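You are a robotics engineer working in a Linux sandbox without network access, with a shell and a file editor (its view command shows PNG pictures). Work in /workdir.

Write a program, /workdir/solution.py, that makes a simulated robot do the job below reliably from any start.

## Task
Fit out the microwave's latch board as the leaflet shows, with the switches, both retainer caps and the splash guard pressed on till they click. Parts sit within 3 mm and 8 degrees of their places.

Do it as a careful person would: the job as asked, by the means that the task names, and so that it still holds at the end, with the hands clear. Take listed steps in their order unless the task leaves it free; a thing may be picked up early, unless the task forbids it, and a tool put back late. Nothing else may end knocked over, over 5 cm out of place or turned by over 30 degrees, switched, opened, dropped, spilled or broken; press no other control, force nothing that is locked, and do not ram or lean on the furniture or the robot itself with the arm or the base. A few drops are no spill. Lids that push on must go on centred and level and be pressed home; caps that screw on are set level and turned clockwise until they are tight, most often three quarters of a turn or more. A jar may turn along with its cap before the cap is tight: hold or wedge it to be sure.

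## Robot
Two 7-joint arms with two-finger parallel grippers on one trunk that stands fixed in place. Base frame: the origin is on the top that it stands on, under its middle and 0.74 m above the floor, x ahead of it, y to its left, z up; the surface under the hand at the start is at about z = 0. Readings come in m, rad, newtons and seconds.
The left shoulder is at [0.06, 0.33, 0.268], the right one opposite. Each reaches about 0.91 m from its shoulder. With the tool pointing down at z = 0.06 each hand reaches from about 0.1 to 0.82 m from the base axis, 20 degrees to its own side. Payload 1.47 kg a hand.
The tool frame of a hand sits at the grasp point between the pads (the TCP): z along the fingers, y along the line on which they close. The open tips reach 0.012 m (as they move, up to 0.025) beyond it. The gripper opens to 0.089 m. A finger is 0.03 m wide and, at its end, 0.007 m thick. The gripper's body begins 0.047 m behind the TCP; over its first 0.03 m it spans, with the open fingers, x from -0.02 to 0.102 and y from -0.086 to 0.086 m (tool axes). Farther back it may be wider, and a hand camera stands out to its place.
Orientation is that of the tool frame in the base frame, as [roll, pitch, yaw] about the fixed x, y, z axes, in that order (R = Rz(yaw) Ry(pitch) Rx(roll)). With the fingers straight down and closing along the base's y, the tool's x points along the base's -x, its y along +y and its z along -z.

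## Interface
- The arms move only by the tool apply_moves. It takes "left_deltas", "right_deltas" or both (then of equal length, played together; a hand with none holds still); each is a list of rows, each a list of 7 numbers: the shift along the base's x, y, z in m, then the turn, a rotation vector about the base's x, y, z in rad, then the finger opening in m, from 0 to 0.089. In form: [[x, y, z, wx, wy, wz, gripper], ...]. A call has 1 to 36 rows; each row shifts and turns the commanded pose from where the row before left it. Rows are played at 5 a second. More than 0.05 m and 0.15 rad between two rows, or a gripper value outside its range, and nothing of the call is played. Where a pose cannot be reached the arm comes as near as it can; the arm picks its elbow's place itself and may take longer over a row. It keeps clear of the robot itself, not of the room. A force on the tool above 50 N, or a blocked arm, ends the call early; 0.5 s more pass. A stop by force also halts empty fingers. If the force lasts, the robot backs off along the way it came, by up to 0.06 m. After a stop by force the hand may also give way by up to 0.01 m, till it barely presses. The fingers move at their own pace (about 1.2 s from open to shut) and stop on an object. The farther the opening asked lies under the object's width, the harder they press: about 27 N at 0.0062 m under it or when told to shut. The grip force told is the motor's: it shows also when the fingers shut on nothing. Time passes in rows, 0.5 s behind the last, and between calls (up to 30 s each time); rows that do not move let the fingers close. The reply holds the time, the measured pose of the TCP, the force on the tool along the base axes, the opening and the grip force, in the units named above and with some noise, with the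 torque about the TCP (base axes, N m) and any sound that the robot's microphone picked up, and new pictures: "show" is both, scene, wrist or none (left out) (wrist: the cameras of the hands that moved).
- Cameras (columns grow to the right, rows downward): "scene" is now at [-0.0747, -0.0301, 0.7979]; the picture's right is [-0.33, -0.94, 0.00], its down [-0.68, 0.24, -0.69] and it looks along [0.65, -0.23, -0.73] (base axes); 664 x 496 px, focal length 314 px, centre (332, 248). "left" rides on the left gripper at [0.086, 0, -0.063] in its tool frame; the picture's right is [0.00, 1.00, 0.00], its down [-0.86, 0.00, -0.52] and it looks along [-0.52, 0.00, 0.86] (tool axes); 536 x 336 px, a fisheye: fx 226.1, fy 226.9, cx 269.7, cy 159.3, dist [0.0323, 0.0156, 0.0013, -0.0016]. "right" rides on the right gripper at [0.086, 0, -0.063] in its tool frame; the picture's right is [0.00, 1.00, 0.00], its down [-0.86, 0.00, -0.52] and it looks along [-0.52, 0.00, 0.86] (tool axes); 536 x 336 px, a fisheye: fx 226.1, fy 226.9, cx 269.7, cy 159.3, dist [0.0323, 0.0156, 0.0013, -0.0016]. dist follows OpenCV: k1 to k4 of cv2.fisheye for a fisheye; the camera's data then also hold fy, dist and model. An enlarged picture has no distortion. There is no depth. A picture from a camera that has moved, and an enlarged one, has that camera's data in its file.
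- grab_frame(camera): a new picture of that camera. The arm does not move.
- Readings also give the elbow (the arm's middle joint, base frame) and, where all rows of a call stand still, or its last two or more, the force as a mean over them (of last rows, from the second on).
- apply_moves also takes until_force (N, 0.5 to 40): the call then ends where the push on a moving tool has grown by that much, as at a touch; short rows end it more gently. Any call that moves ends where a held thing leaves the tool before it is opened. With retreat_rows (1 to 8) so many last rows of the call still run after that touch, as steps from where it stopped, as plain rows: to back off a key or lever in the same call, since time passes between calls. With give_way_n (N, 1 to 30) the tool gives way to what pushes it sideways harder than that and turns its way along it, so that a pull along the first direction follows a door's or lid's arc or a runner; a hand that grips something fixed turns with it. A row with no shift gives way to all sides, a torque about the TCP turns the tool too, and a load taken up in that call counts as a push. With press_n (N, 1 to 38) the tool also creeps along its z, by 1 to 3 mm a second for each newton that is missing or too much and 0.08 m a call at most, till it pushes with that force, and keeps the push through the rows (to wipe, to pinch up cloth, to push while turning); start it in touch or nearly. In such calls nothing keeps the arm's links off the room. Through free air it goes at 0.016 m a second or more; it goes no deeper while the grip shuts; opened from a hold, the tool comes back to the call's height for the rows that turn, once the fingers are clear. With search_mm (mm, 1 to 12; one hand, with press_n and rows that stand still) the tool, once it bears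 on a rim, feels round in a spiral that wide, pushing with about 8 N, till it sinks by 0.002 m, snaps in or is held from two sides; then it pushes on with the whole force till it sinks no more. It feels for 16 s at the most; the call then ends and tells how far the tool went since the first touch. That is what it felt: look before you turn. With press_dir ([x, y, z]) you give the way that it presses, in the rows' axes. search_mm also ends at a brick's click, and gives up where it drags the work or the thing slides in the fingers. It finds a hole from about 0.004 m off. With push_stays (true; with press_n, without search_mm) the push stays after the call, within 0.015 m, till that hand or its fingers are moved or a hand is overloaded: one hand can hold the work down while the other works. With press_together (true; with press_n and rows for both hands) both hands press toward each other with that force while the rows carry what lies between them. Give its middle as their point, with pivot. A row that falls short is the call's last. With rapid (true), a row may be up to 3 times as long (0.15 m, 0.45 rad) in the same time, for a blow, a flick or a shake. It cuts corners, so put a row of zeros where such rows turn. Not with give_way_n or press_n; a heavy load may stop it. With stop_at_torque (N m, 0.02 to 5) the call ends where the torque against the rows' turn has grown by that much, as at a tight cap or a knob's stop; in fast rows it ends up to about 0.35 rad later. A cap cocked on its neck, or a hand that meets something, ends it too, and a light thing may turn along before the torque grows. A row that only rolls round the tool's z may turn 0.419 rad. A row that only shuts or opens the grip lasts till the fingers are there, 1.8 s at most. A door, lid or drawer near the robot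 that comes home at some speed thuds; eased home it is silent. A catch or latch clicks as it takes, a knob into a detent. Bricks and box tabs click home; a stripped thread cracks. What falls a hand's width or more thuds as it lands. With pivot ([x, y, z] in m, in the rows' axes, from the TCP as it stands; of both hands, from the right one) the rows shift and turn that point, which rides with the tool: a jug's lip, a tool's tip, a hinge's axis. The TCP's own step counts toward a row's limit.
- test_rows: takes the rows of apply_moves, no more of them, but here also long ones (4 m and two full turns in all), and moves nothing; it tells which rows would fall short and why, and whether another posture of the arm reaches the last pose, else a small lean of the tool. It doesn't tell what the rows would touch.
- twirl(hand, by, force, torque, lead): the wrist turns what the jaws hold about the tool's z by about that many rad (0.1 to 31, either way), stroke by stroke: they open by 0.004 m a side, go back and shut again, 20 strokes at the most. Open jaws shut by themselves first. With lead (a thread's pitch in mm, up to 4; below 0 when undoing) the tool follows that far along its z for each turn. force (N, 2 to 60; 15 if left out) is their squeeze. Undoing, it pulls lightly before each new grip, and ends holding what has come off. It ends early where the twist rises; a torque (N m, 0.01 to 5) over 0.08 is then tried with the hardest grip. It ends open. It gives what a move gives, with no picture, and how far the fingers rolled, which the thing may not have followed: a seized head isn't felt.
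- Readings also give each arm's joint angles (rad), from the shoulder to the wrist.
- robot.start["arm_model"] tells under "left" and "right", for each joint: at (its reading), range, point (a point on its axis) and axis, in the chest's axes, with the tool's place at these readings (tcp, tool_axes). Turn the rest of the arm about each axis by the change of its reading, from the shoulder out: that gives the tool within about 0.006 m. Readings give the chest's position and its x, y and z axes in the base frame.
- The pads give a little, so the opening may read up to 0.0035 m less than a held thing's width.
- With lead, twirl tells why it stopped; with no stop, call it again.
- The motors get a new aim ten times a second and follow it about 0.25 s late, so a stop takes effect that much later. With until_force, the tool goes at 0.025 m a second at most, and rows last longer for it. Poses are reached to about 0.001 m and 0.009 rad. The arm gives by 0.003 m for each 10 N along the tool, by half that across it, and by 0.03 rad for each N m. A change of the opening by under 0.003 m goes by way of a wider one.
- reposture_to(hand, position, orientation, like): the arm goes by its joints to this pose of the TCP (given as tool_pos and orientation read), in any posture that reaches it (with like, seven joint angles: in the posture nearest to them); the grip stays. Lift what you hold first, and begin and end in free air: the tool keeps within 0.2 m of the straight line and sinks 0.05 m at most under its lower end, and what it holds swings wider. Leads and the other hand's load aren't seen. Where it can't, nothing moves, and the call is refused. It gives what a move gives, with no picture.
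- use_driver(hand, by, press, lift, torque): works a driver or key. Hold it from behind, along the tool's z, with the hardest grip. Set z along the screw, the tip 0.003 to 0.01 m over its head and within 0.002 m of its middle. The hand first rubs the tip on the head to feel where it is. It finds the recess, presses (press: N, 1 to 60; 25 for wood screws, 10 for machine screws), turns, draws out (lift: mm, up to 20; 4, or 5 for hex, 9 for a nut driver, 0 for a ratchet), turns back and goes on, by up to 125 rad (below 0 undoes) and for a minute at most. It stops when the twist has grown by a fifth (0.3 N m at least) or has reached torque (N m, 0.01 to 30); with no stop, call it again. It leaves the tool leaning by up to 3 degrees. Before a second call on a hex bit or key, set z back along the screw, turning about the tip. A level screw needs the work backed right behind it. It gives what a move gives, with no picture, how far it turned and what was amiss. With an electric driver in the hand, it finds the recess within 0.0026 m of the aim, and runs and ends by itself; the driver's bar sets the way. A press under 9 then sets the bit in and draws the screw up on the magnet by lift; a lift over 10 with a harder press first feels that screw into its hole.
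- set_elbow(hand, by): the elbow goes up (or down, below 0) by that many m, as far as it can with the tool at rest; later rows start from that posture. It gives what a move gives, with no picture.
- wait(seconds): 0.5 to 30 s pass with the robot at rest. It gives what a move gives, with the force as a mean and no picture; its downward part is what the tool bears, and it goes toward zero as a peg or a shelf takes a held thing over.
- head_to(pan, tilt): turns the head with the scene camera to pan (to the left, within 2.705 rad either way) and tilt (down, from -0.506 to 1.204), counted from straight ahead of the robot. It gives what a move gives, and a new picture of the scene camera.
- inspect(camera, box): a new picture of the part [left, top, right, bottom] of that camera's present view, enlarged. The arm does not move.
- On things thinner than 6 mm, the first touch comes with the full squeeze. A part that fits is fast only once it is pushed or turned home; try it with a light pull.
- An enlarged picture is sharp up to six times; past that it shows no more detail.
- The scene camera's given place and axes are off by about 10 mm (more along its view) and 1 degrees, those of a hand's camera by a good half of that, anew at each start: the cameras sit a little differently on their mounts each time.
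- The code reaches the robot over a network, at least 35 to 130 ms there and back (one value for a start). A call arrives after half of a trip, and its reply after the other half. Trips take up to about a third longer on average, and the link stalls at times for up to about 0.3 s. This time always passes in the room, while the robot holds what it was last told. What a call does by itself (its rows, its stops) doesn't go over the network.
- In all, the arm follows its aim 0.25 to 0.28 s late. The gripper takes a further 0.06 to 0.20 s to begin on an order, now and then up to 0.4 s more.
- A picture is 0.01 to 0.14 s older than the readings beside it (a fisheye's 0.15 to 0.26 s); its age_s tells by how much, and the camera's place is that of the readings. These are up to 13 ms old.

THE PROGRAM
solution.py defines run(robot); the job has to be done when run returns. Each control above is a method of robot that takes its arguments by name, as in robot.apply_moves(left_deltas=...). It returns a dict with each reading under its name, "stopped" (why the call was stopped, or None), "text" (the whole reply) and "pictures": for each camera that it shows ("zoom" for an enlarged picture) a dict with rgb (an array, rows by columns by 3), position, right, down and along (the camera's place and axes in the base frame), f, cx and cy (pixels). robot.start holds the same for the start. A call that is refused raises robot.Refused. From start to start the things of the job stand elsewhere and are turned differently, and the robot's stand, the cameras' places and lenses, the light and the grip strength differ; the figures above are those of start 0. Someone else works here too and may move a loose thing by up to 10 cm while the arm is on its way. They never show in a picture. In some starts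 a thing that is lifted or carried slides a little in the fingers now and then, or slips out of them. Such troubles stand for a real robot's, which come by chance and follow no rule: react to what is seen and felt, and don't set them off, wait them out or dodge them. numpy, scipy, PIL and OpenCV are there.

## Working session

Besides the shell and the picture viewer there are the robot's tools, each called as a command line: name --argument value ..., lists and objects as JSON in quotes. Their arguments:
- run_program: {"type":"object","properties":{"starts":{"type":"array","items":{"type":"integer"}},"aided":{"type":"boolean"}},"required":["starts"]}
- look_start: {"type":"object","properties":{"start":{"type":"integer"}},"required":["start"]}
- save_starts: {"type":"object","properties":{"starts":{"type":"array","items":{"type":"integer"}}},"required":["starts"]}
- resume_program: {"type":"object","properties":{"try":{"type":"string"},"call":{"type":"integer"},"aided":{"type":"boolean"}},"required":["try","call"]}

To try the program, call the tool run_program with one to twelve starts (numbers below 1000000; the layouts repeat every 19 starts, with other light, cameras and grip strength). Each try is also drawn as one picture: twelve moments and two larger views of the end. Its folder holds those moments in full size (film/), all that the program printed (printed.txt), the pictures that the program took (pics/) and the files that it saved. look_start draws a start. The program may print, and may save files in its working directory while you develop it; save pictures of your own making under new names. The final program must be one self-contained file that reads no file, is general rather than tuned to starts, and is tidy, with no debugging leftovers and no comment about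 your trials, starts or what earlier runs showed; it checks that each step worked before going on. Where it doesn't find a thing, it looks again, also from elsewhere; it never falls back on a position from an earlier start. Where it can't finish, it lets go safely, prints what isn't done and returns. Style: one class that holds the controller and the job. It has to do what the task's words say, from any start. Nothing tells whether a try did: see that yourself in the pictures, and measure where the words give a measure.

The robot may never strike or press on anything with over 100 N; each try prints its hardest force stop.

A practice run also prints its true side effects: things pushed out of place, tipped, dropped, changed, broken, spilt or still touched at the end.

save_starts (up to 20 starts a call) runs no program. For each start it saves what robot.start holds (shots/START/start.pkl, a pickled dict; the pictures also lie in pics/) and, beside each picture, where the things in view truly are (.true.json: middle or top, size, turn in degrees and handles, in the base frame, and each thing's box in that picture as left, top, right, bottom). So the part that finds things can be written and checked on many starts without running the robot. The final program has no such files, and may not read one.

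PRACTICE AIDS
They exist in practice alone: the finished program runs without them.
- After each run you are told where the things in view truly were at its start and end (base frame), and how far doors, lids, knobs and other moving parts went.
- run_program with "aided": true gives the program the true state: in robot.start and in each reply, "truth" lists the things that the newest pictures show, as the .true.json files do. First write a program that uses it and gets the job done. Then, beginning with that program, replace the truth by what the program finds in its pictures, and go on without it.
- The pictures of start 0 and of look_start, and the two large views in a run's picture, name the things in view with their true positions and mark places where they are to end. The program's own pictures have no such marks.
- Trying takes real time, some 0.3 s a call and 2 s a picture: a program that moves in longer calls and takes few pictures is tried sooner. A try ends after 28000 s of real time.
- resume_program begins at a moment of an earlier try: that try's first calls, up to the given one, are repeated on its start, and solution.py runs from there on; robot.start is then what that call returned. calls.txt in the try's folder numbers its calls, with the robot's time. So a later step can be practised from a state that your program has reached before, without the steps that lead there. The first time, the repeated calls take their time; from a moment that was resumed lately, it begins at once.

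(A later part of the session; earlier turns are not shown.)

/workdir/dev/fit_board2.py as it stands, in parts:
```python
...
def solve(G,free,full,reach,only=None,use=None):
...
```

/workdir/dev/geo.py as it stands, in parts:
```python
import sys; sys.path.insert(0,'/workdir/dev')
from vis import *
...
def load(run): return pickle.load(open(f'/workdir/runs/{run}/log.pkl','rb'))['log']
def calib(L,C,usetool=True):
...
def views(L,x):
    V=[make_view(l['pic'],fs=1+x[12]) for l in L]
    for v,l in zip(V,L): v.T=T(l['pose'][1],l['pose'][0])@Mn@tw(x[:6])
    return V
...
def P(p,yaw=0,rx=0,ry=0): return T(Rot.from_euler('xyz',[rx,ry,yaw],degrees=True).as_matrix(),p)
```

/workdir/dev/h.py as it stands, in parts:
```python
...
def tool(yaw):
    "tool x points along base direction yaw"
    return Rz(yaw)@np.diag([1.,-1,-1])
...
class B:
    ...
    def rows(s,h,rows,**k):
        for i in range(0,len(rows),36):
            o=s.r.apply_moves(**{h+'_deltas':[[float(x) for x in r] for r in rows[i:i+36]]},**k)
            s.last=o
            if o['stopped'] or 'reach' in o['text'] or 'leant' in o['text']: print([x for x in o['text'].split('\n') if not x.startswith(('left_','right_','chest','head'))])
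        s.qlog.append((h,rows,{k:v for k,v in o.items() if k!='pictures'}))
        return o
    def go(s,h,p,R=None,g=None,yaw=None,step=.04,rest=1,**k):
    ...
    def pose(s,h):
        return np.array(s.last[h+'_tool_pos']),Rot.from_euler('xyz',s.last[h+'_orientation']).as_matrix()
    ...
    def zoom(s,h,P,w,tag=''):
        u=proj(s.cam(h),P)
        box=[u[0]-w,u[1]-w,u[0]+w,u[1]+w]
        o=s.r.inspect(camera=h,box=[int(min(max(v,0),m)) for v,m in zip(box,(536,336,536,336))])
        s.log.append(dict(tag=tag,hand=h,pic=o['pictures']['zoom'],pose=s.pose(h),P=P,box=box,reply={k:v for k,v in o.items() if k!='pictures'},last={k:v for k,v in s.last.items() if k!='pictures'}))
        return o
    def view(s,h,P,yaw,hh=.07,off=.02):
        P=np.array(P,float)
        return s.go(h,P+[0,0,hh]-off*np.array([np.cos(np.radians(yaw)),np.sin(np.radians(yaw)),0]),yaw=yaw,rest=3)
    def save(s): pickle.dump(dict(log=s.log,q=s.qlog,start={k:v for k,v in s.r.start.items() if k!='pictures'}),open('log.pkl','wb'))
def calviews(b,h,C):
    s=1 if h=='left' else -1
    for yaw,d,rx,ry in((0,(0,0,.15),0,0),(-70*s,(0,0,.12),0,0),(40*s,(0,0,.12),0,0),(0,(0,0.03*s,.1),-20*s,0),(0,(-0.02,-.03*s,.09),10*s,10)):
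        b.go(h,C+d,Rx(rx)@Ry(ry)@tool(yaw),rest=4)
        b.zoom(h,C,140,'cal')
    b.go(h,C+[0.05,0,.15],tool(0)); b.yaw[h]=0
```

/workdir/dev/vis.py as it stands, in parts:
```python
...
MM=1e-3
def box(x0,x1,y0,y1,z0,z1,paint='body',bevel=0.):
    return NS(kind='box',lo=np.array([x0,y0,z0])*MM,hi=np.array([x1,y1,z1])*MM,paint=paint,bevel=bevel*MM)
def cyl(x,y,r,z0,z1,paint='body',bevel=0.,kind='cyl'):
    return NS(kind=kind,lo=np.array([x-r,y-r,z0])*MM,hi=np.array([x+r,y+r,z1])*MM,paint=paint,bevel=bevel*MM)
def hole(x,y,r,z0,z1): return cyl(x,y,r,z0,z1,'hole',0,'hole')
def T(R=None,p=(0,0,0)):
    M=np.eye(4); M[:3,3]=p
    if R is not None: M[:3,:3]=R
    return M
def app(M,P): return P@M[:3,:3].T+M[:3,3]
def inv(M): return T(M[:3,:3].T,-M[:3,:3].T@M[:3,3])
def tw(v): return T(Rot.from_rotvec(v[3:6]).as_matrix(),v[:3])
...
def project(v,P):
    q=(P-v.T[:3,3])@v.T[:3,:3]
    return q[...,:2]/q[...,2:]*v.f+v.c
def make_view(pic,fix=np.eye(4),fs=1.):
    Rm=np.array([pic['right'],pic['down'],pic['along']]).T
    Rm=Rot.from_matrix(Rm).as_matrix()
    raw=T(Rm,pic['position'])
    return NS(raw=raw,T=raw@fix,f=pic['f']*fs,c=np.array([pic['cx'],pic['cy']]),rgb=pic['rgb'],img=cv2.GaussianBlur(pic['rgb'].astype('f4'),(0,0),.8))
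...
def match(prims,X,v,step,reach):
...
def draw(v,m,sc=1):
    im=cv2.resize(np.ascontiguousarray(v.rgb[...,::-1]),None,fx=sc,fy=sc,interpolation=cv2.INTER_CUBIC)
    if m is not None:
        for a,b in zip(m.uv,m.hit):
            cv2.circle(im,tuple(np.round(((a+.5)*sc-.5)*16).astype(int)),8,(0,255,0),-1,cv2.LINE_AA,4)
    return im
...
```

View /tmp/a.png

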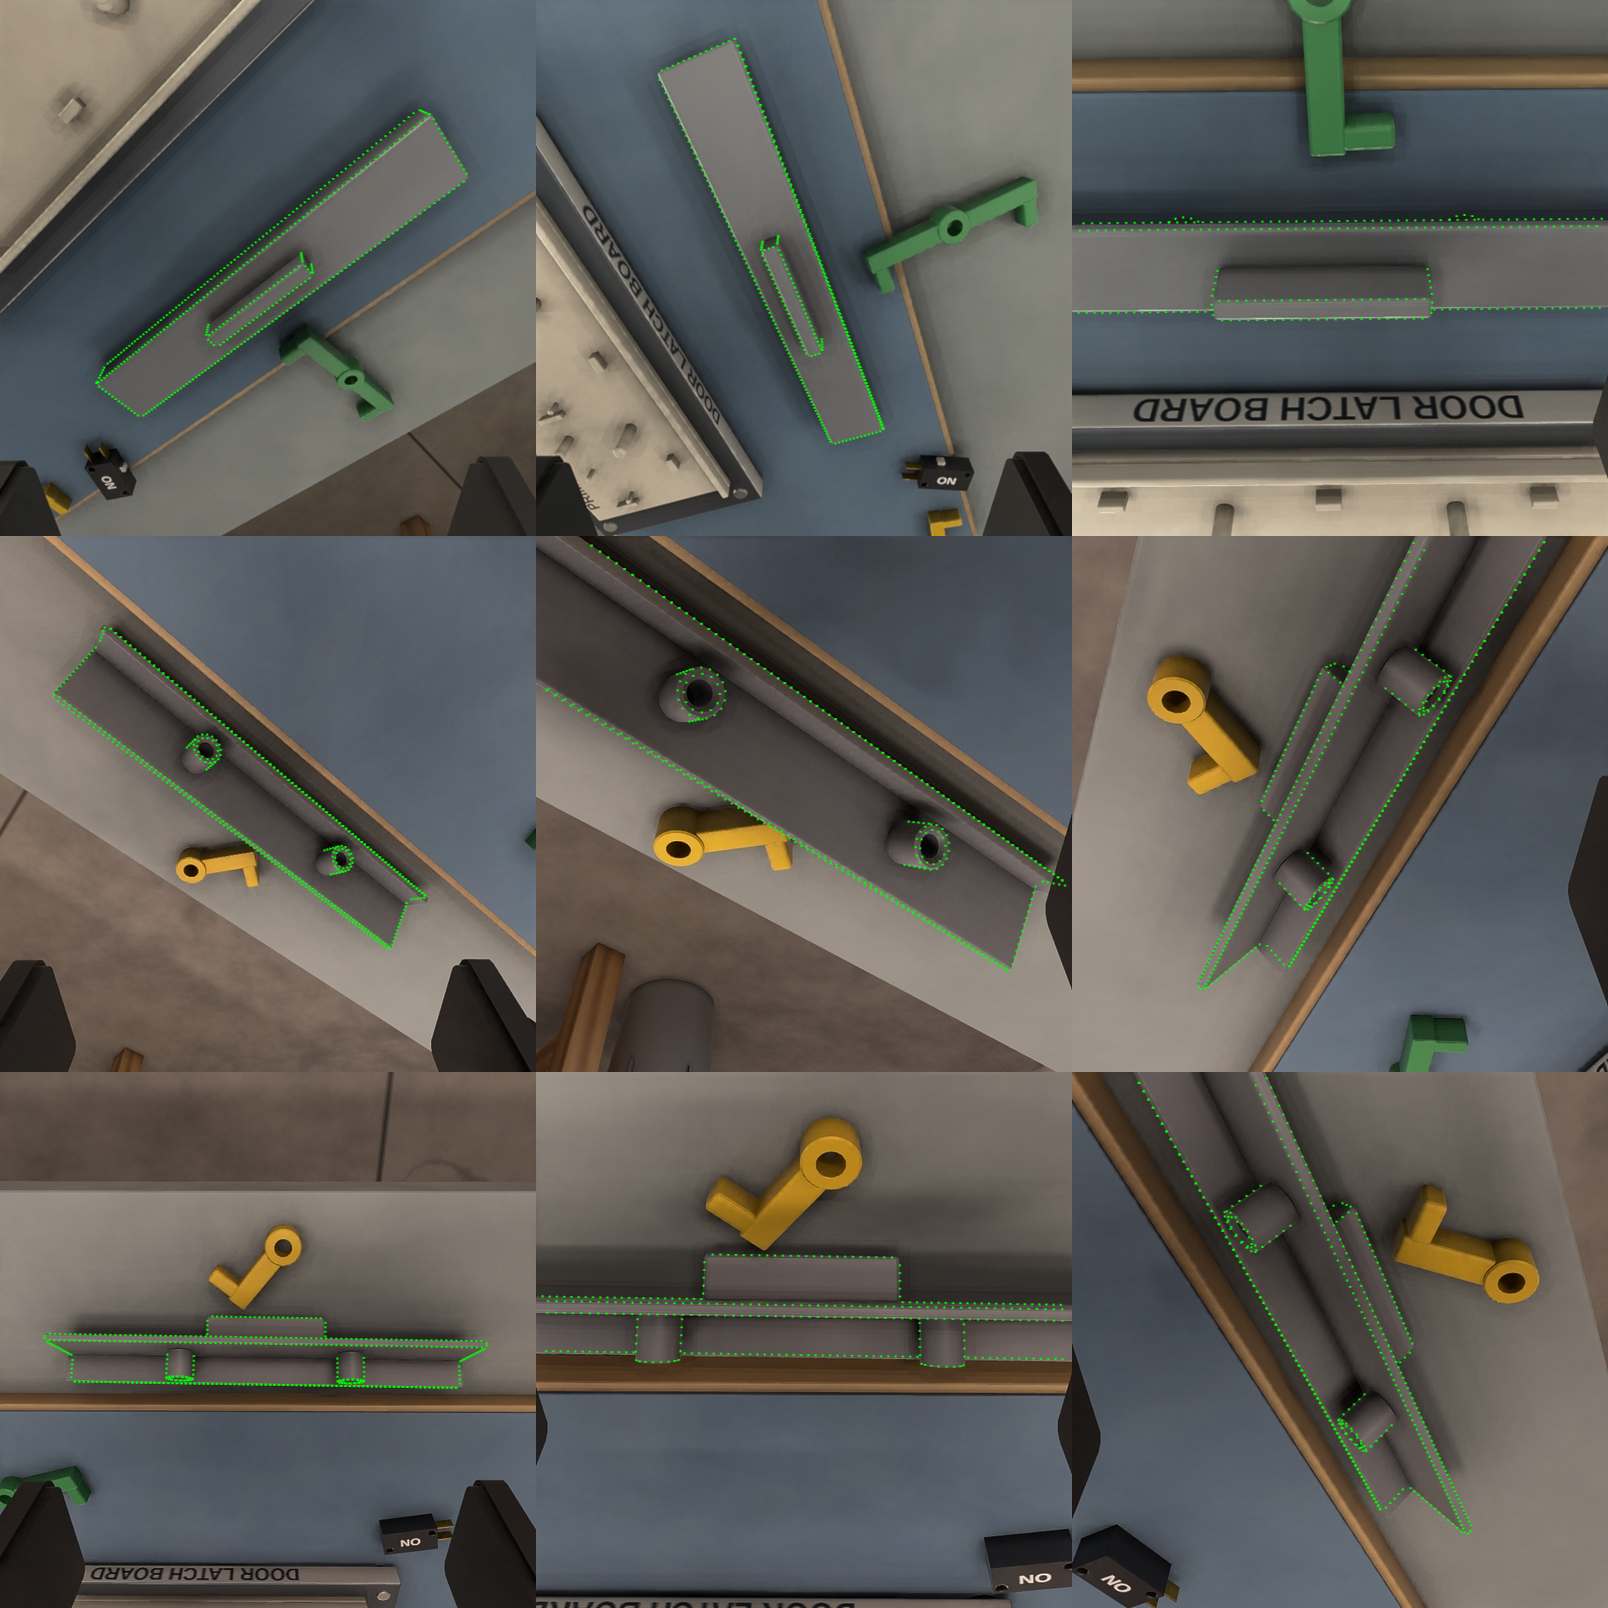

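```bash
cd /workdir/dev; cat > t_scale.py <<'E'
import geo
from geo import *
L1=load('008_start1');L9=load('008_start9');L0=load('006_start0');L7=load('007_start0')
for s in(1,1.003,1.006,1.009):
  print('scale',s)
  geo.PL=[box(-39.8*s,39.8*s,-95.4*s,95.4*s,-4.25,0),box(36.7*s,39.8*s,-95.4*s,95.4*s,0,6,bevel=.5)]
  geo.FX=[box(-49.35*s,49.35*s,-114.1*s,114.1*s,-18,-4.25)]+[cyl(a*40.8*s,b*105.45*s,3.45,-4.25,-2.45) for a in(-1,1) for b in(-1,1)]
  for ut in(0,1):
    x1=calib(L1[:5],[.352,.04,.03],ut);x9=calib(L9[:5],[.402,-.11,.03],ut);x0=calib([l for l in L7 if l['hand']=='right'][::3],[.402,-.11,.03],ut);x0l=calib([l for l in L7 if l['hand']=='left'],[.402,-.11,.03],ut)
E
python3 t_scale.py; cd ..; cat > solution.py <<'E'
import sys; sys.path.insert(0,'/workdir/dev')
from h import *
def run(robot):
    np.set_printoptions(suppress=True,precision=2,linewidth=200)
    b=B(robot); t0=time.time()
    h='right'; C=np.array([.402,-.11,.03])
    b.go('left',[.40,.45,.33])
    b.go(h,C+[0,0,.2],yaw=90)
    def rep(tag):
        p,R=b.pose(h); print(tag,b.last['t'],(p-b.p[h])*1000,Rot.from_matrix(R@b.R[h].T).as_rotvec()*1000,b.last[h+'_joint angles'],b.last[h+'_ft_force'])
    b.go(h,C+[-.015,0,.08],rest=0); rep('arrive')
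    for k in range(6):
        b.last=robot.wait(seconds=.5); rep('wait'); b.zoom(h,C+[-.02,0,0],45,'still')
    for k in range(6):
        b.go(h,b.p[h],rest=0); rep('zero'); b.zoom(h,C+[-.02,0,0],45,'still')
    for ax in range(3):
      for d in(.2,.2,.2,-.2,-.2,-.2,1,-1):
        b.go(h,b.p[h]+np.eye(3)[ax]*d/1000,rest=0); rep(f'step {ax} {d}')
    for k in range(6):
        b.go(h,b.p[h]+[0,0,-.004],rest=0); rep('down'); b.zoom(h,C+[-.02,0,0],45,'still')
    b.save()
E
```

```text
scale 1
calib [ 1.99  2.57  0.18 -0.07 -3.45  4.13  0.61 -1.    0.17 -0.11  0.17 -2.58  1.79] 0.2588467821423054
calib [ 4.12 -3.46  8.79 -0.88  6.75  4.27  0.61 -0.06 -0.14 -0.01 -0.1   1.01  0.07] 0.2860105082980527
calib [-1.27  1.21  1.74 -1.79 -1.94  0.96 -0.3  -1.02 -0.14 -0.11  0.   -0.48  0.93] 0.32292438684778524
calib [ 2.63 -1.9  -4.02 11.4  -3.73  3.12 -0.25  0.12  0.58 -0.32  0.21 -0.85 -0.27] 0.3570104837358913
calib [ 1.72  2.11  0.09  0.43 -1.56  2.82  0.38  0.03  0.23 -0.    0.15 -1.09  1.42] 0.27006654967794025
calib [ 3.87 -3.92  8.59 -2.31  7.82  4.63 -0.13 -0.17  0.11 -0.06 -0.06  2.47  0.06] 0.24656693109216302
calib [-1.36  1.49  1.25 -1.01 -1.33  2.66 -0.09 -0.19  0.57 -0.22  0.15 -1.31  0.48] 0.3135726363315845
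calib [ 2.78 -2.16 -3.98 11.99 -4.4   3.07  0.12  0.05  0.28  0.02  0.24 -0.33 -0.4 ] 0.38288830350370395
scale 1.003
calib [ 1.96  2.6  -0.16  0.05 -3.31  4.34  0.6  -0.99  0.02 -0.11  0.13 -2.69  1.39] 0.23863937717655895
calib [ 4.23 -3.5   8.49 -0.92  6.31  4.39  0.62 -0.06 -0.28  0.   -0.11  0.7  -0.51] 0.28327345729816156
calib [-1.28  1.06  1.56 -1.97 -1.89  1.09 -0.3  -1.02 -0.45 -0.11  0.01 -0.67  0.51] 0.3143598332248491
calib [ 2.69 -2.02 -4.23 11.18 -3.98  2.86 -0.27  0.17  0.32 -0.38  0.2  -0.66 -0.62] 0.35055379657337293
calib [ 1.73  2.14 -0.24  0.5  -1.6   3.07  0.37  0.04  0.08  0.01  0.13 -1.25  0.96] 0.2517244016804758
calib [ 3.92 -3.91  8.24 -2.2   7.7   4.35 -0.12 -0.18 -0.01 -0.06 -0.07  2.65 -0.43] 0.2528138442276467
calib [-1.33  1.34  1.07 -1.28 -1.49  2.54 -0.11 -0.17  0.27 -0.24  0.14 -1.27  0.14] 0.29411360833107614
calib [ 2.78 -2.28 -4.18 11.78 -4.39  2.97  0.12  0.07  0.03 -0.01  0.23 -0.25 -0.87] 0.358554186606897
scale 1.006
calib [ 1.96  2.6  -0.48  0.04 -3.29  4.38  0.59 -0.97 -0.13 -0.12  0.1  -2.65  0.97] 0.2326925733897191
calib [ 4.32 -3.52  8.17 -0.92  5.93  4.63  0.63 -0.07 -0.4   0.01 -0.11  0.29 -1.01] 0.2735823075593087
calib [-1.29  0.88  1.4  -2.15 -1.89  1.32 -0.29 -1.03 -0.8  -0.1   0.02 -0.93  0.08] 0.3160889835528669
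calib [ 2.77 -2.19 -4.4  10.86 -4.32  2.66 -0.28  0.21  0.04 -0.44  0.19 -0.54 -1.03] 0.3519863647009469
calib [ 1.73  2.15 -0.56  0.56 -1.65  3.29  0.36  0.05 -0.06  0.01  0.1  -1.43  0.5 ] 0.23822341309306488
calib [ 3.97 -3.9   7.88 -2.08  7.59  4.11 -0.11 -0.18 -0.12 -0.06 -0.09  2.79 -0.88] 0.27420873595638506
calib [-1.31  1.17  0.91 -1.58 -1.61  2.43 -0.11 -0.16 -0.04 -0.25  0.11 -1.22 -0.29] 0.29340216061319696
calib [ 2.79 -2.43 -4.37 11.55 -4.42  2.85  0.11  0.08 -0.24 -0.03  0.23 -0.15 -1.3 ] 0.35944621483554867
scale 1.009
calib [ 1.96  2.6  -0.8  -0.01 -3.28  4.34  0.58 -0.94 -0.27 -0.12  0.06 -2.57  0.46] 0.22891576983605494
calib [ 4.43 -3.52  7.8  -0.83  5.45  5.14  0.64 -0.08 -0.52  0.03 -0.11 -0.38 -1.41] 0.27470875219376956
calib [-1.29  0.7   1.23 -2.32 -1.88  1.54 -0.29 -1.02 -1.15 -0.07  0.01 -1.13 -0.37] 0.3174318277387853
calib [ 2.8  -2.37 -4.58 10.54 -4.42  2.52 -0.28  0.24 -0.26 -0.47  0.17 -0.4  -1.43] 0.35117957979042613
calib [ 1.74  2.14 -0.89  0.57 -1.73  3.6   0.36  0.06 -0.23  0.    0.08 -1.73  0.03] 0.24029366633015803
calib [ 4.03 -3.86  7.48 -1.87  7.35  4.25 -0.11 -0.19 -0.23 -0.05 -0.09  2.52 -1.21] 0.30488509028817
calib [-1.31  1.01  0.75 -1.85 -1.66  2.43 -0.11 -0.16 -0.34 -0.24  0.08 -1.26 -0.83] 0.31726843411511696
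calib [ 2.83 -2.59 -4.56 11.3  -4.57  2.73  0.11  0.1  -0.51 -0.05  0.22 -0.07 -1.75] 0.36748881027768865
```

run_program --starts '[0]'

```text
start 0: the program ran to its end; ended at 43 s after 63 calls; force stops 0; side effects: none; picture: runs/009_start0/film.png
truly, at the start (base frame, m): yellow switch lever middle [0.513, -0.346, 0.013], turned 127.0 degrees; green switch lever middle [0.533, 0.094, 0.017], turned -178.0 degrees; black door switch middle [0.604, -0.098, 0.005], turned 47.0 degrees; red door switch middle [0.458, -0.271, 0.017], turned -44.0 degrees; blue door switch middle [0.417, 0.18, 0.005], turned -8.0 degrees; black retainer cap middle [0.605, 0.034, 0.006], turned 104.0 degrees; black retainer cap middle [0.455, 0.048, 0.018], turned 106.0 degrees; splash guard middle [0.496, -0.09, 0.026], turned -84.0 degrees; latch leaflet middle [0.224, -0.234, 0.133], turned 89.0 degrees; latch board middle [0.402, -0.11, 0.03], turned 90.0 degrees; latch job board middle [0.45, -0.11, 0.006], turned 90.0 degrees
truly, at the end (base frame, m): yellow switch lever middle [0.513, -0.346, 0.013], turned 127.0 degrees; green switch lever middle [0.533, 0.094, 0.017], turned -178.0 degrees; black door switch middle [0.604, -0.098, 0.005], turned 47.0 degrees; red door switch middle [0.458, -0.271, 0.017], turned -44.0 degrees; blue door switch middle [0.417, 0.18, 0.005], turned -8.0 degrees; black retainer cap middle [0.605, 0.034, 0.006], turned 104.0 degrees; black retainer cap middle [0.455, 0.048, 0.018], turned 106.0 degrees; splash guard middle [0.496, -0.09, 0.026], turned -84.0 degrees; latch board middle [0.402, -0.11, 0.03], turned 90.0 degrees; latch job board middle [0.45, -0.11, 0.006], turned 90.0 degrees; latch leaflet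 middle [0.224, -0.234, 0.133], turned 89.0 degrees
3.   -1.39] [1.215, -0.075, -0.621, 2.482, -0.066, 0.726, -0.925] [-0.7, 0.1, -0.4]
step 1 0.2 27.4 [-0.7  0.9  0.6] [-2.    3.   -1.39] [1.216, -0.072, -0.621, 2.478, -0.063, 0.726, -0.927] [-0.1, 0.3, 0.0]
step 1 -0.2 28.2 [-0.4  1.2  1.4] [-2.    3.   -1.39] [1.215, -0.075, -0.62, 2.478, -0.065, 0.73, -0.925] [0.3, 0.0, 0.3]
step 1 -0.2 29.0 [-0.6  0.3  0.4] [-2.    3.   -1.39] [1.215, -0.075, -0.621, 2.482, -0.065, 0.726, -0.925] [0.5, -1.1, -0.4]
step 1 -0.2 29.8 [-0.7  0.6  0.5] [-2.    3.   -1.39] [1.215, -0.075, -0.621, 2.482, -0.065, 0.726, -0.925] [-0.8, 0.0, -0.3]
step 1 1 30.6 [-0.7 -0.5  0.5] [-2.    3.   -1.39] [1.215, -0.075, -0.621, 2.482, -0.065, 0.726, -0.925] [-0.3, -1.1, 0.4]
step 1 -1 31.3 [-0.7  0.6  0.5] [-2.    3.   -1.39] [1.215, -0.075, -0.621, 2.482, -0.065, 0.726, -0.925] [0.5, -0.4, 0.4]
step 2 0.2 32.1 [-1.  -0.4  0.4] [-2.    3.   -1.39] [1.213, -0.079, -0.621, 2.484, -0.068, 0.726, -0.925] [-0.8, 0.3, 0.3]
step 2 0.2 32.9 [-1.  -0.5  1.1] [-2.    3.   -1.39] [1.213, -0.08, -0.621, 2.484, -0.07, 0.73, -0.923] [-0.1, 0.1, -0.2]
step 2 0.2 33.7 [-1.  -0.5  0.8] [-2.    3.   -1.39] [1.213, -0.08, -0.621, 2.484, -0.07, 0.73, -0.923] [-1.1, 0.0, 0.3]
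step 2 -0.2 34.5 [ 0.  -0.6  1.1] [-2.    3.   -1.39] [1.211, -0.079, -0.621, 2.482, -0.068, 0.73, -0.927] [-0.2, -0.2, -0.1]
step 2 -0.2 35.2 [ 0.2 -0.8  0.1] [-2.    3.   -1.39] [1.211, -0.075, -0.621, 2.482, -0.066, 0.726, -0.929] [0.2, 0.1, 0.1]
step 2 -0.2 36.0 [ 0.1 -0.7  0.4] [-2.    3.   -1.39] [1.211, -0.075, -0.621, 2.482, -0.066, 0.726, -0.929] [-0.9, 0.3, 0.8]
step 2 1 36.8 [0.2 0.1 0.3] [-2.    3.   -1.39] [1.211, -0.075, -0.621, 2.478, -0.065, 0.73, -0.929] [0.0, 0.2, -0.6]
step 2 -1 37.5 [-0.6  0.6  0.3] [-2.    3.   -1.39] [1.213, -0.075, -0.62, 2.482, -0.065, 0.724, -0.927] [0.8, 0.6, 0.0]
down 38.3 [0.3 0.1 1.2] [-2.    3.   -1.39] [1.211, -0.063, -0.621, 2.482, -0.056, 0.716, -0.935] [0.6, 0.0, -0.2]
down 39.2 [0.3 0.2 0.8] [-2.    3.   -1.39] [1.211, -0.052, -0.621, 2.487, -0.045, 0.702, -0.942] [-0.2, 1.1, -0.4]
down 40.0 [0.7 0.2 0.2] [-2.    3.   -1.39] [1.211, -0.037, -0.621, 2.489, -0.033, 0.686, -0.953] [-0.2, 0.3, -0.4]
down 40.9 [ 0.2 -0.2  0.2] [-2.    3.   -1.39] [1.211, -0.026, -0.621, 2.494, -0.024, 0.674, -0.96] [-0.5, 0.3, -0.5]
down 41.7 [ 0.5  0.  -0.1] [-2.    3.   -1.39] [1.211, -0.012, -0.62, 2.498, -0.01, 0.658, -0.969] [0.6, -0.2, 0.9]
down 42.6 [ 0.3 -0.2 -0.4] [-2.    3.   -1.39] [1.21, 0.0, -0.62, 2.501, 0.0, 0.646, -0.979] [1.0, -0.2, 0.0]
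```

```bash
cd /workdir; head -30 runs/009_start0/printed.txt | cut -c1-150; cd dev; cat > t_still.py <<'E'
from geo import *
L=load('009_start0')
x0=pickle.load(open('/tmp/cal.pkl','rb'))[0]
V=[make_view(l['pic']) for l in L]
def ortho(v):
    X,Y=np.meshgrid(np.arange(.362,.40,.0001),np.arange(-.132,-.09,.0001),indexing='ij')
    uv=project(v,np.stack([X,Y,X*0+.03],-1)).astype('f4')
    return cv2.remap(v.img[...,1],uv[...,0],uv[...,1],cv2.INTER_LINEAR,borderMode=cv2.BORDER_REPLICATE)
def shift(a,b):
    W=np.eye(2,3,dtype='f4'); cv2.findTransformECC(a,b,W,cv2.MOTION_TRANSLATION); return W[::-1,2]*.1
for v in V: v.T=v.raw
a=ortho(V[0]); s1=[shift(a,ortho(v)) for v in V]
for v,l in zip(V,L): v.T=T(l['pose'][1],l['pose'][0])@Mn
a=ortho(V[0]); s2=[shift(a,ortho(v)) for v in V]
for v,l,p,q in zip(V,L,s1,s2): print((v.raw[:3,3]-V[0].raw[:3,3])*1000,Rot.from_matrix(v.raw[:3,:3]@V[0].raw[:3,:3].T).as_rotvec()*1000,(l['pose'][0]-L[0]['pose'][0])*1000,'ortho shift cam',p,'tool',q,l['pic']['age_s'])
E
python3 t_still.py
```

```text
arrive 7.0 [ 0.7 -1.  -0.5] [-3.    3.   -1.39] [1.215, -0.07, -0.627, 2.48, -0.063, 0.724, -0.934] [0.1, 0.2, 0.6]
wait 8.0 [ 0.5 -1.1 -0.3] [-2.    3.   -1.39] [1.215, -0.073, -0.627, 2.482, -0.063, 0.723, -0.932] [-0.1, 0.6, -0.3]
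wait 9.2 [ 0.5 -1.1 -0.3] [-2.    3.   -1.39] [1.215, -0.072, -0.627, 2.482, -0.063, 0.723, -0.932] [-1.3, 0.3, 0.5]
wait 10.3 [ 0.5 -1.1 -0.3] [-2.    3.   -1.39] [1.215, -0.072, -0.627, 2.482, -0.063, 0.723, -0.932] [0.6, 0.4, -0.1]
wait 11.4 [ 0.5 -1.1 -0.3] [-2.    3.   -1.39] [1.215, -0.072, -0.627, 2.482, -0.063, 0.723, -0.932] [0.6, -0.8, -0.2]
wait 12.6 [ 0.5 -1.1 -0.3] [-2.    3.   -1.39] [1.215, -0.072, -0.627, 2.482, -0.063, 0.723, -0.932] [0.2, 0.2, -0.1]
wait 13.7 [ 0.5 -1.1 -0.3] [-2.    3.   -1.39] [1.215, -0.072, -0.627, 2.482, -0.063, 0.723, -0.932] [-0.2, -0.3, -0.8]
zero 14.5 [ 0.5 -1.1 -0.3] [-2.    3.   -1.39] [1.215, -0.072, -0.627, 2.482, -0.063, 0.723, -0.932] [1.0, -0.3, -0.2]
zero 15.4 [ 0.5 -1.1 -0.3] [-2.    3.   -1.39] [1.215, -0.072, -0.627, 2.482, -0.063, 0.723, -0.932] [0.2, 0.7, 1.2]
zero 16.2 [ 0.5 -1.1 -0.3] [-2.    3.   -1.39] [1.215, -0.072, -0.627, 2.482, -0.063, 0.723, -0.932] [0.8, -0.3, -0.7]
zero 17.1 [ 0.5 -1.1 -0.3] [-2.    3.   -1.39] [1.215, -0.072, -0.627, 2.482, -0.063, 0.723, -0.932] [-0.6, -0.4, -0.3]
zero 17.9 [ 0.5 -1.1 -0.3] [-2.    3.   -1.39] [1.215, -0.072, -0.627, 2.482, -0.063, 0.723, -0.932] [0.8, -0.2, -0.2]
zero 18.8 [ 0.5 -1.1 -0.3] [-2.    3.   -1.39] [1.215, -0.072, -0.627, 2.482, -0.063, 0.723, -0.932] [0.4, 0.1, -0.2]
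step 0 0.2 19.6 [ 0.3 -1.1 -0.3] [-2.    3.   -1.39] [1.215, -0.072, -0.627, 2.482, -0.063, 0.723, -0.932] [0.1, 0.2, 0.2]
step 0 0.2 20.4 [ 0.1 -1.1 -0.3] [-2.    3.   -1.39] [1.215, -0.072, -0.627, 2.482, -0.063, 0.723, -0.932] [-0.2, 0.1, -0.1]
step 0 0.2 21.2 [ 0.3 -0.3 -0.3] [-2.    3.   -1.39] [1.215, -0.068, -0.625, 2.478, -0.061, 0.724, -0.934] [0.9, 0.0, 0.1]
step 0 -0.2 22.0 [0.8 0.  0.9] [-2.    3.   -1.39] [1.215, -0.072, -0.625, 2.478, -0.063, 0.726, -0.932] [0.4, 0.2, 0.3]
step 0 -0.2 22.8 [0.  0.4 0.6] [-2.    3.   -1.39] [1.215, -0.073, -0.623, 2.48, -0.065, 0.726, -0.929] [-0.5, -0.3, -0.5]
step 0 -0.2 23.5 [0.2 0.3 0.6] [-2.    3.   -1.39] [1.215, -0.073, -0.623, 2.48, -0.065, 0.726, -0.929] [0.1, 0.1, 0.3]
step 0 1 24.3 [-0.6  1.2  0.4] [-2.    3.   -1.39] [1.216, -0.07, -0.623, 2.477, -0.061, 0.726, -0.929] [-0.3, 0.2, -0.6]
step 0 -1 25.1 [0.3 0.4 0.5] [-2.    3.   -1.39] [1.215, -0.073, -0.623, 2.48, -0.065, 0.726, -0.929] [0.1, 0.3, -0.2]
step 1 0.2 25.9 [-0.9  0.4  0.6] [-2.    3.   -1.39] [1.215, -0.075, -0.621, 2.482, -0.066, 0.726, -0.925] [0.2, 0.0, -1.2]
step 1 0.2 26.7 [-0.8  0.1  0.6] [-2.    3.   -1.39] [1.215, -0.075, -0.621, 2.482, -0.066, 0.726, -0.925] [-0.7, 0.1, -0.4]
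step 1 0.2 27.4 [-0.7  0.9  0.6] [-2.    3.   -1.39] [1.216, -0.072, -0.621, 2.478, -0.063, 0.726, -0.927] [-0.1, 0.3, 0.0]
step 1 -0.2 28.2 [-0.4  1.2  1.4] [-2.    3.   -1.39] [1.215, -0.075, -0.62, 2.478, -0.065, 0.73, -0.925] [0.3, 0.0, 0.3]
step 1 -0.2 29.0 [-0.6  0.3  0.4] [-2.    3.   -1.39] [1.215, -0.075, -0.621, 2.482, -0.065, 0.726, -0.925] [0.5, -1.1, -0.4]
step 1 -0.2 29.8 [-0.7  0.6  0.5] [-2.    3.   -1.39] [1.215, -0.075, -0.621, 2.482, -0.065, 0.726, -0.925] [-0.8, 0.0, -0.3]
step 1 1 30.6 [-0.7 -0.5  0.5] [-2.    3.   -1.39] [1.215, -0.075, -0.621, 2.482, -0.065, 0.726, -0.925] [-0.3, -1.1, 0.4]
step 1 -1 31.3 [-0.7  0.6  0.5] [-2.    3.   -1.39] [1.215, -0.075, -0.621, 2.482, -0.065, 0.726, -0.925] [0.5, -0.4, 0.4]
step 2 0.2 32.1 [-1.  -0.4  0.4] [-2.    3.   -1.39] [1.213, -0.079, -0.621, 2.484, -0.068, 0.726, -0.925] [-0.8, 0.3, 0.3]
[0. 0. 0.] [0. 0. 0.] [0. 0. 0.] ortho shift cam [0. 0.] tool [ 0. -0.] 0.182
[0. 0. 0.] [-0.14  0.    0.  ] [0. 0. 0.] ortho shift cam [-0.02 -0.03] tool [-0.02 -0.  ] 0.211
[0. 0. 0.] [-0.09  0.   -0.  ] [0. 0. 0.] ortho shift cam [-0.03 -0.02] tool [-0.03 -0.  ] 0.207
[0. 0. 0.] [-0.14  0.    0.  ] [0. 0. 0.] ortho shift cam [-0.03 -0.02] tool [-0.03  0.  ] 0.203
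[0. 0. 0.] [-0.09  0.   -0.  ] [0. 0. 0.] ortho shift cam [-0.03 -0.02] tool [-0.03  0.  ] 0.209
[0. 0. 0.] [-0.14  0.    0.  ] [0. 0. 0.] ortho shift cam [-0.02 -0.03] tool [-0.02 -0.  ] 0.195
[0. 0. 0.] [-0.14  0.    0.  ] [0. 0. 0.] ortho shift cam [-0.02 -0.03] tool [-0.02 -0.01] 0.188
[0. 0. 0.] [-0.14  0.    0.  ] [0. 0. 0.] ortho shift cam [-0.02 -0.02] tool [-0.02  0.01] 0.205
[0. 0. 0.] [-0.05  0.   -0.  ] [0. 0. 0.] ortho shift cam [-0.03 -0.01] tool [-0.03 -0.  ] 0.187
[0. 0. 0.] [-0.14  0.    0.  ] [0. 0. 0.] ortho shift cam [-0.02 -0.02] tool [-0.02  0.01] 0.18
[0. 0. 0.] [-0.14  0.    0.  ] [0. 0. 0.] ortho shift cam [-0.02 -0.03] tool [-0.02 -0.  ] 0.197
[0. 0. 0.] [-0.14  0.    0.  ] [0. 0. 0.] ortho shift cam [-0.02 -0.03] tool [-0.02 -0.01] 0.19
[-0.2  1.3 -2.8] [-0.09  0.36 -0.47] [-0.2  1.2 -2.5] ortho shift cam [0.12 0.06] tool [ 0.17 -0.22] 0.21
[-0.5  1.2 -6.7] [-0.36  0.67 -0.5 ] [-0.2  1.3 -6.9] ortho shift cam [-0.02  0.04] tool [0.46 0.34] 0.193
[ -0.1   1.5 -11.6] [-0.5  -0.16  0.6 ] [  0.2   1.3 -11.5] ortho shift cam [0.06 0.3 ] tool [0.28 0.13] 0.186
[ -0.7   1.1 -15.8] [-0.32  0.97  0.06] [ -0.3   0.9 -15.5] ortho shift cam [-0.21  0.56] tool [0.29 0.22] 0.192
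[ -0.3   1.2 -20. ] [-0.22  0.19 -0.1 ] [  0.    1.1 -19.8] ortho shift cam [0.13 0.13] tool [ 0.45 -0.08] 0.208
[ -0.4   1.2 -24.1] [-0.72  0.49  0.41] [ -0.2   0.9 -24.1] ortho shift cam [0.06 0.11] tool [ 0.32 -0.06] 0.191
```

```bash
cd /workdir; cat >> dev/geo.py <<'E'
PL=[box(-40,40,-95.9,95.9,-4.25,0),box(36.9,40,-95.9,95.9,0,6,bevel=.5)]
FX=[box(-49.6,49.6,-114.7,114.7,-18,-4.25)]+[cyl(a*41,b*106,3.45,-4.25,-2.45) for a in(-1,1) for b in(-1,1)]
SW=[box(-7.95,7.95,-13.95,13.95,0,10.1),box(7.95,10,1.8,5.8,2.7,7.4,'white',.4)]+[box(s*4.5-.3,s*4.5+.3,13.95,22.8,2.7,7.4,'brass') for s in(-1,1)]+[hole(s*4.8,-s*11.1,1.86,0,10.1) for s in(-1,1)]
YE=[cyl(0,0,7.05,0,9.5,bevel=.5),box(-4,4,-30.3,0,0,8.5,bevel=.4),box(-14.9,-4,-29.2,-23,0.1,8.4,bevel=.6),hole(0,0,3.4,0,9.5)]
GR=[cyl(0,0,7.05,0,9.5,bevel=.5),box(-4,4,-37,37,0,8.5,bevel=.4),box(-14.8,-4,-36,-30,0.1,8.4,bevel=.6),box(-14.8,-4,30,36,0.1,8.4,bevel=.6),hole(0,0,3.4,0,9.5)]
CAP=[cyl(0,0,7.5,0,10.5,bevel=1.)]
GD=[box(-13.6,13.6,-87.8,87.8,12.3,15,bevel=.3),box(-13.6,-12,-87.8,87.8,0.3,12.3,bevel=.3),box(-3.7,2.9,-25,25,15,26.8,bevel=.6)]+[cyl(-.55,y,5.55,0.2,12.3,bevel=.3) for y in(-36,36)]+[hole(-.55,y,4.1,0.2,11) for y in(-36,36)]
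def fit(m,X,V,step=.001,reaches=(14,10,7,5,3,2,2),sig=(.003,.003,.003,.1,.1,.1)):
    X0=X; y=np.zeros(6); Pi=np.diag(1/np.array(sig)**2)*3
    for reach in reaches:
        M=[(v,match(m,X0@tw(y),v,step,reach*v.f/1000+1)) for v in V]; M=[(v,k) for v,k in M if k is not None]
        res=lambda y:np.concatenate([((project(v,app(X0@tw(y),k.P))-k.hit)*k.n).sum(1) for v,k in M])
        g=np.concatenate([np.minimum(k.g/10,1) for v,k in M])
        for it in range(3):
            r=res(y); J=np.stack([(res(y+1e-6*e)-r)/1e-6 for e in np.eye(6)],1); w=g**2/(1+(r/max(.5,reach/4))**2)
            y-=np.linalg.solve(J.T@(J*w[:,None])+Pi,J.T@(w*r)+Pi@y)
    return X0@tw(y)
def show(X): return np.r_[X[:3,3]*1000,Rot.from_matrix(X[:3,:3]).as_euler('xyz',degrees=True)]
E
cat > solution.py <<'E'
import sys; sys.path.insert(0,'/workdir/dev')
from h import *
import geo
from geo import *
def run(robot):
    b=B(robot); t0=time.time()
    tr={t['name']:t for t in robot.start['truth']}
    C=np.array(tr['latch board']['centre'])
    h='right'
    b.go('left',[.40,.45,.33])
    b.go(h,C+[.05,0,.25],yaw=0)
    calviews(b,h,C)
    x=calib(b.log[:5],C); XB=T(None,C)@tw(x[6:12])
    def say(o): print('   ',[l for l in o['text'].split('\n') if not l.startswith(('left','chest','head','right_j','right_e','right j','right_o'))])
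    def shot(P,w,tag):
        b.zoom(h,P,w,tag); return views(b.log[-1:],x)[0]
    def o(c,yaw,d): return geo.P(c,yaw)@T(None,-np.array(d)*MM)
    def tl(): p,R=b.pose(h); return T(R,p)
    jobs=(('red',SW,o([.535,-.385,.005],71-90,[1,4.5,5.15]),[-15.1,-4.2,0],[0,0,0],.016,.03,8,45),
          ('yellow',YE,o([.54,-.307,.017],-96-90,[-4,-11.5,5]),[14,-40,0],[0,0,0],.014,.024,17,45),
          ('cap',CAP,o([.448,.099,.018],0,[0,0,5.6]),[14,-40,9.5],[0,0,0],.015,.028,7.5,45),
          ('guard',GD,geo.P([.515,-.11,.012],0),[-17.7,0,0],[-.4,0,15],.006,.02,12,90))
    for name,m,X,goal,gp,w,op,hp,zw in jobs:
        print('====',name)
        yaw0=np.degrees(np.arctan2(X[1,0],X[0,0])); s=90 if abs((yaw0+90+180)%360-180)<110 else -90
        yaw=(yaw0+s+180)%360-180
        c=app(X,np.array([0,0,.005])); V=[]
        b.go(h,c+[0,0,.15],yaw=yaw-50*np.sign(yaw),g=.089)
        for y in(yaw-50*np.sign(yaw),yaw):
            b.view(h,c,y,hh=.07 if name!='guard' else .1,off=0); V.append(shot(c,zw,name))
        X=fit(m,X,V); print('found',show(X))
        G=T(tool(s),np.array(gp)*MM+[0,0,.025+.0025]); W=X@G
        b.go(h,W[:3,3]+[0,0,.03],g=op,rest=5); yy=np.degrees(np.arctan2(X[1,0],X[0,0]))+s; yy=yaw+(yy-yaw+180)%360-180
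        b.go(h,W[:3,3],yaw=yy,step=.01)
        say(b.rows(h,[[0]*6+[0]])); b.g[h]=0
        H=inv(tl())@X; print('nominal in hand',show(H))
        b.go(h,b.p[h]+[0,0,.07],step=.02)
        XG=XB@T(None,np.array(goal)*MM); W=XG@inv(H)
        b.go(h,W[:3,3]+[0,0,.05],yaw=s)
        b.go(h,W[:3,3]+[0,0,hp*MM+.003],step=.015,rest=2)
        v=shot(app(tl()@H,np.array([0,0,.003])),55,name+'_held'); Y=fit(m,tl()@H,[v],reaches=(10,7,5,3,2,2),sig=(.001,.001,.001,.05,.05,.05)); H=inv(tl())@Y; print('seen in hand',show(H))
        cv2.imwrite(name+'.png',draw(v,match(m,Y,v,.001,2)))
        for k in range(2):
            e=XG[:3,3]-(tl()@H)[:3,3]; print('err',e*1000); e[2]=0
            b.go(h,b.p[h]+e)
        print('rel',show(inv(XG)@tl()@H))
        say(b.rows(h,[[0,0,-.001,0,0,0,0]]*int(hp+7),until_force=4)); print('rel',show(inv(XG)@tl()@H))
        for f in(8,16,25,35):
            say(b.rows(h,[[0]*7]*6,press_n=f)); print('rel',f,show(inv(XG)@tl()@H))
            if 'click' in b.last['text'] or name=='yellow': break
        v=shot(app(tl()@H,np.array([0,0,.003])),55,name+'_in')
        b.p[h],b.R[h]=b.pose(h)
        say(b.rows(h,[[0]*6+[w+.006]])); b.g[h]=w+.006
        b.go(h,b.p[h]+[0,0,.05],step=.015); V=[]
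        for y in(s,0):
            b.go(h,b.p[h],g=.089,rest=0); b.view(h,XG[:3,3],y,hh=.08,off=0); V.append(shot(XG[:3,3],zw,name+'_done'))
        print('seated',show(inv(XB)@fit(m,XG,V,reaches=(7,5,3,2,2))))
        b.go(h,b.p[h]+[0,0,.08])
        b.save()
    print(time.time()-t0)
E
```

```text
(no output)
```

run_program --starts '[9]' --aided true

```text
start 9: the program ran to its end; ended at 179 s after 126 calls; force stops 0; side effects: none; picture: runs/010_start9/film.png
truly, at the start (base frame, m): yellow switch lever middle [0.54, -0.307, 0.017], turned -96.0 degrees; green switch lever middle [0.583, -0.115, 0.012], turned -178.0 degrees; black door switch middle [0.547, -0.248, 0.017], turned 154.0 degrees; red door switch middle [0.535, -0.385, 0.005], turned 71.0 degrees; blue door switch middle [0.35, 0.133, 0.01], turned -124.0 degrees; black retainer cap middle [0.448, 0.099, 0.018], turned 46.0 degrees; black retainer cap middle [0.61, 0.15, 0.006], turned -34.0 degrees; splash guard middle [0.515, -0.11, 0.026], turned 90.0 degrees; latch leaflet middle [0.221, -0.256, 0.133], turned 92.0 degrees; latch board middle [0.402, -0.11, 0.03], turned 90.0 degrees; latch job board middle [0.45, -0.11, 0.006], turned 90.0 degrees
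truly, at the end (base frame, m): yellow switch lever middle [0.411, -0.161, 0.035], turned 89.0 degrees; green switch lever middle [0.583, -0.115, 0.012], turned -178.0 degrees; black door switch middle [0.548, -0.248, 0.017], turned 155.0 degrees; red door switch middle [0.388, -0.11, 0.035], turned 90.0 degrees; blue door switch middle [0.352, 0.136, 0.005], turned -126.0 degrees; black retainer cap middle [0.416, -0.15, 0.047], turned 58.0 degrees; black retainer cap middle [0.61, 0.15, 0.006], turned -34.0 degrees; splash guard middle [0.385, -0.11, 0.044], turned 90.0 degrees; latch board middle [0.402, -0.11, 0.03], turned 90.0 degrees; latch job board middle [0.45, -0.11, 0.006], turned 90.0 degrees; latch leaflet middle [0.221, -0.256, 0.133], turned 92.0 degrees
19]
rel [-4.39 -0.65  2.21 -0.46  2.97  0.1 ]
['t: 159.6', "right joints allow a turn about the tool's z of: [4.014, -2.094]", "stopped in row 3 (right hand): the force on the tool changed by as much as was asked; the commanded pose now lies on the row's line, as far along as the tool got"]
    ['t: 159.6', 'right_tool_pos: [0.3814, -0.1135, 0.0701]', 'right_ft_force: [-2.4, -0.1, 4.6]', 'right_wrist_torque: [0.01, 0.0, -0.03]', 'right_gripper_width: 0.017', 'right_gripper_force: 25.4', "stopped in row 3 (right hand): the force on the tool changed by as much as was asked; the commanded pose now lies on the row's line, as far along as the tool got"]
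rel [-4.97 -0.55  2.91 -0.46  3.08  0.1 ]
    ['t: 161.3', 'right_tool_pos: [0.3815, -0.1134, 0.0699]', 'right_ft_force: [-5.4, -0.9, 7.9]', 'right_mean force: [-5.43, -0.91, 7.72]', 'right_wrist_torque: [0.01, 0.04, -0.03]', 'right_gripper_width: 0.0168', 'right_gripper_force: 25.1']
rel 8 [-4.87 -0.45  2.71 -0.46  3.08  0.1 ]
    ['t: 163.1', 'right_tool_pos: [0.3814, -0.1133, 0.0698]', 'right_ft_force: [-6.0, -2.7, 14.7]', 'right_mean force: [-6.9, -3.13, 14.73]', 'right_wrist_torque: [-0.06, 0.09, 0.0]', 'right_gripper_width: 0.0168', 'right_gripper_force: 25.2']
rel 16 [-4.89 -0.35  2.61 -0.46  2.97  0.1 ]
    ['t: 164.8', 'right_tool_pos: [0.3815, -0.1131, 0.0696]', 'right_ft_force: [-10.8, -5.3, 24.1]', 'right_mean force: [-10.76, -5.87, 24.45]', 'right_wrist_torque: [-0.07, 0.09, -0.03]', 'right_gripper_width: 0.0168', 'right_gripper_force: 25.0']
rel 25 [-4.75 -0.15  2.41 -0.46  2.91  0.1 ]
    ['t: 166.6', 'right_tool_pos: [0.3816, -0.1129, 0.0696]', 'right_ft_force: [-15.5, -8.6, 33.5]', 'right_mean force: [-14.51, -8.37, 34.44]', 'right_wrist_torque: [-0.1, 0.21, -0.03]', 'right_gripper_width: 0.0168', 'right_gripper_force: 24.7']
rel 35 [-4.65  0.05  2.41 -0.46  2.91  0.1 ]
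['t: 169.0', "right joints allow a turn about the tool's z of: [4.014, -2.094]", 'heard: snap', 'stopped in row 1 (right hand): the held thing left the tool; the commanded pose is now the measured one']
    ['t: 169.0', 'right_tool_pos: [0.3819, -0.1134, 0.0707]', 'right_ft_force: [1.1, 0.2, -0.5]', 'right_mean force: [-0.42, 0.44, 1.34]', 'right_wrist_torque: [-0.05, -0.03, 0.01]', 'right_gripper_width: 0.0118', 'right_gripper_force: 0.1', 'heard: snap', 'stopped in row 1 (right hand): the held thing left the tool; the commanded pose is now the measured one']
seated [-16.57   0.5    1.45   0.25  -0.58  -0.3 ]
329.48423624038696
```

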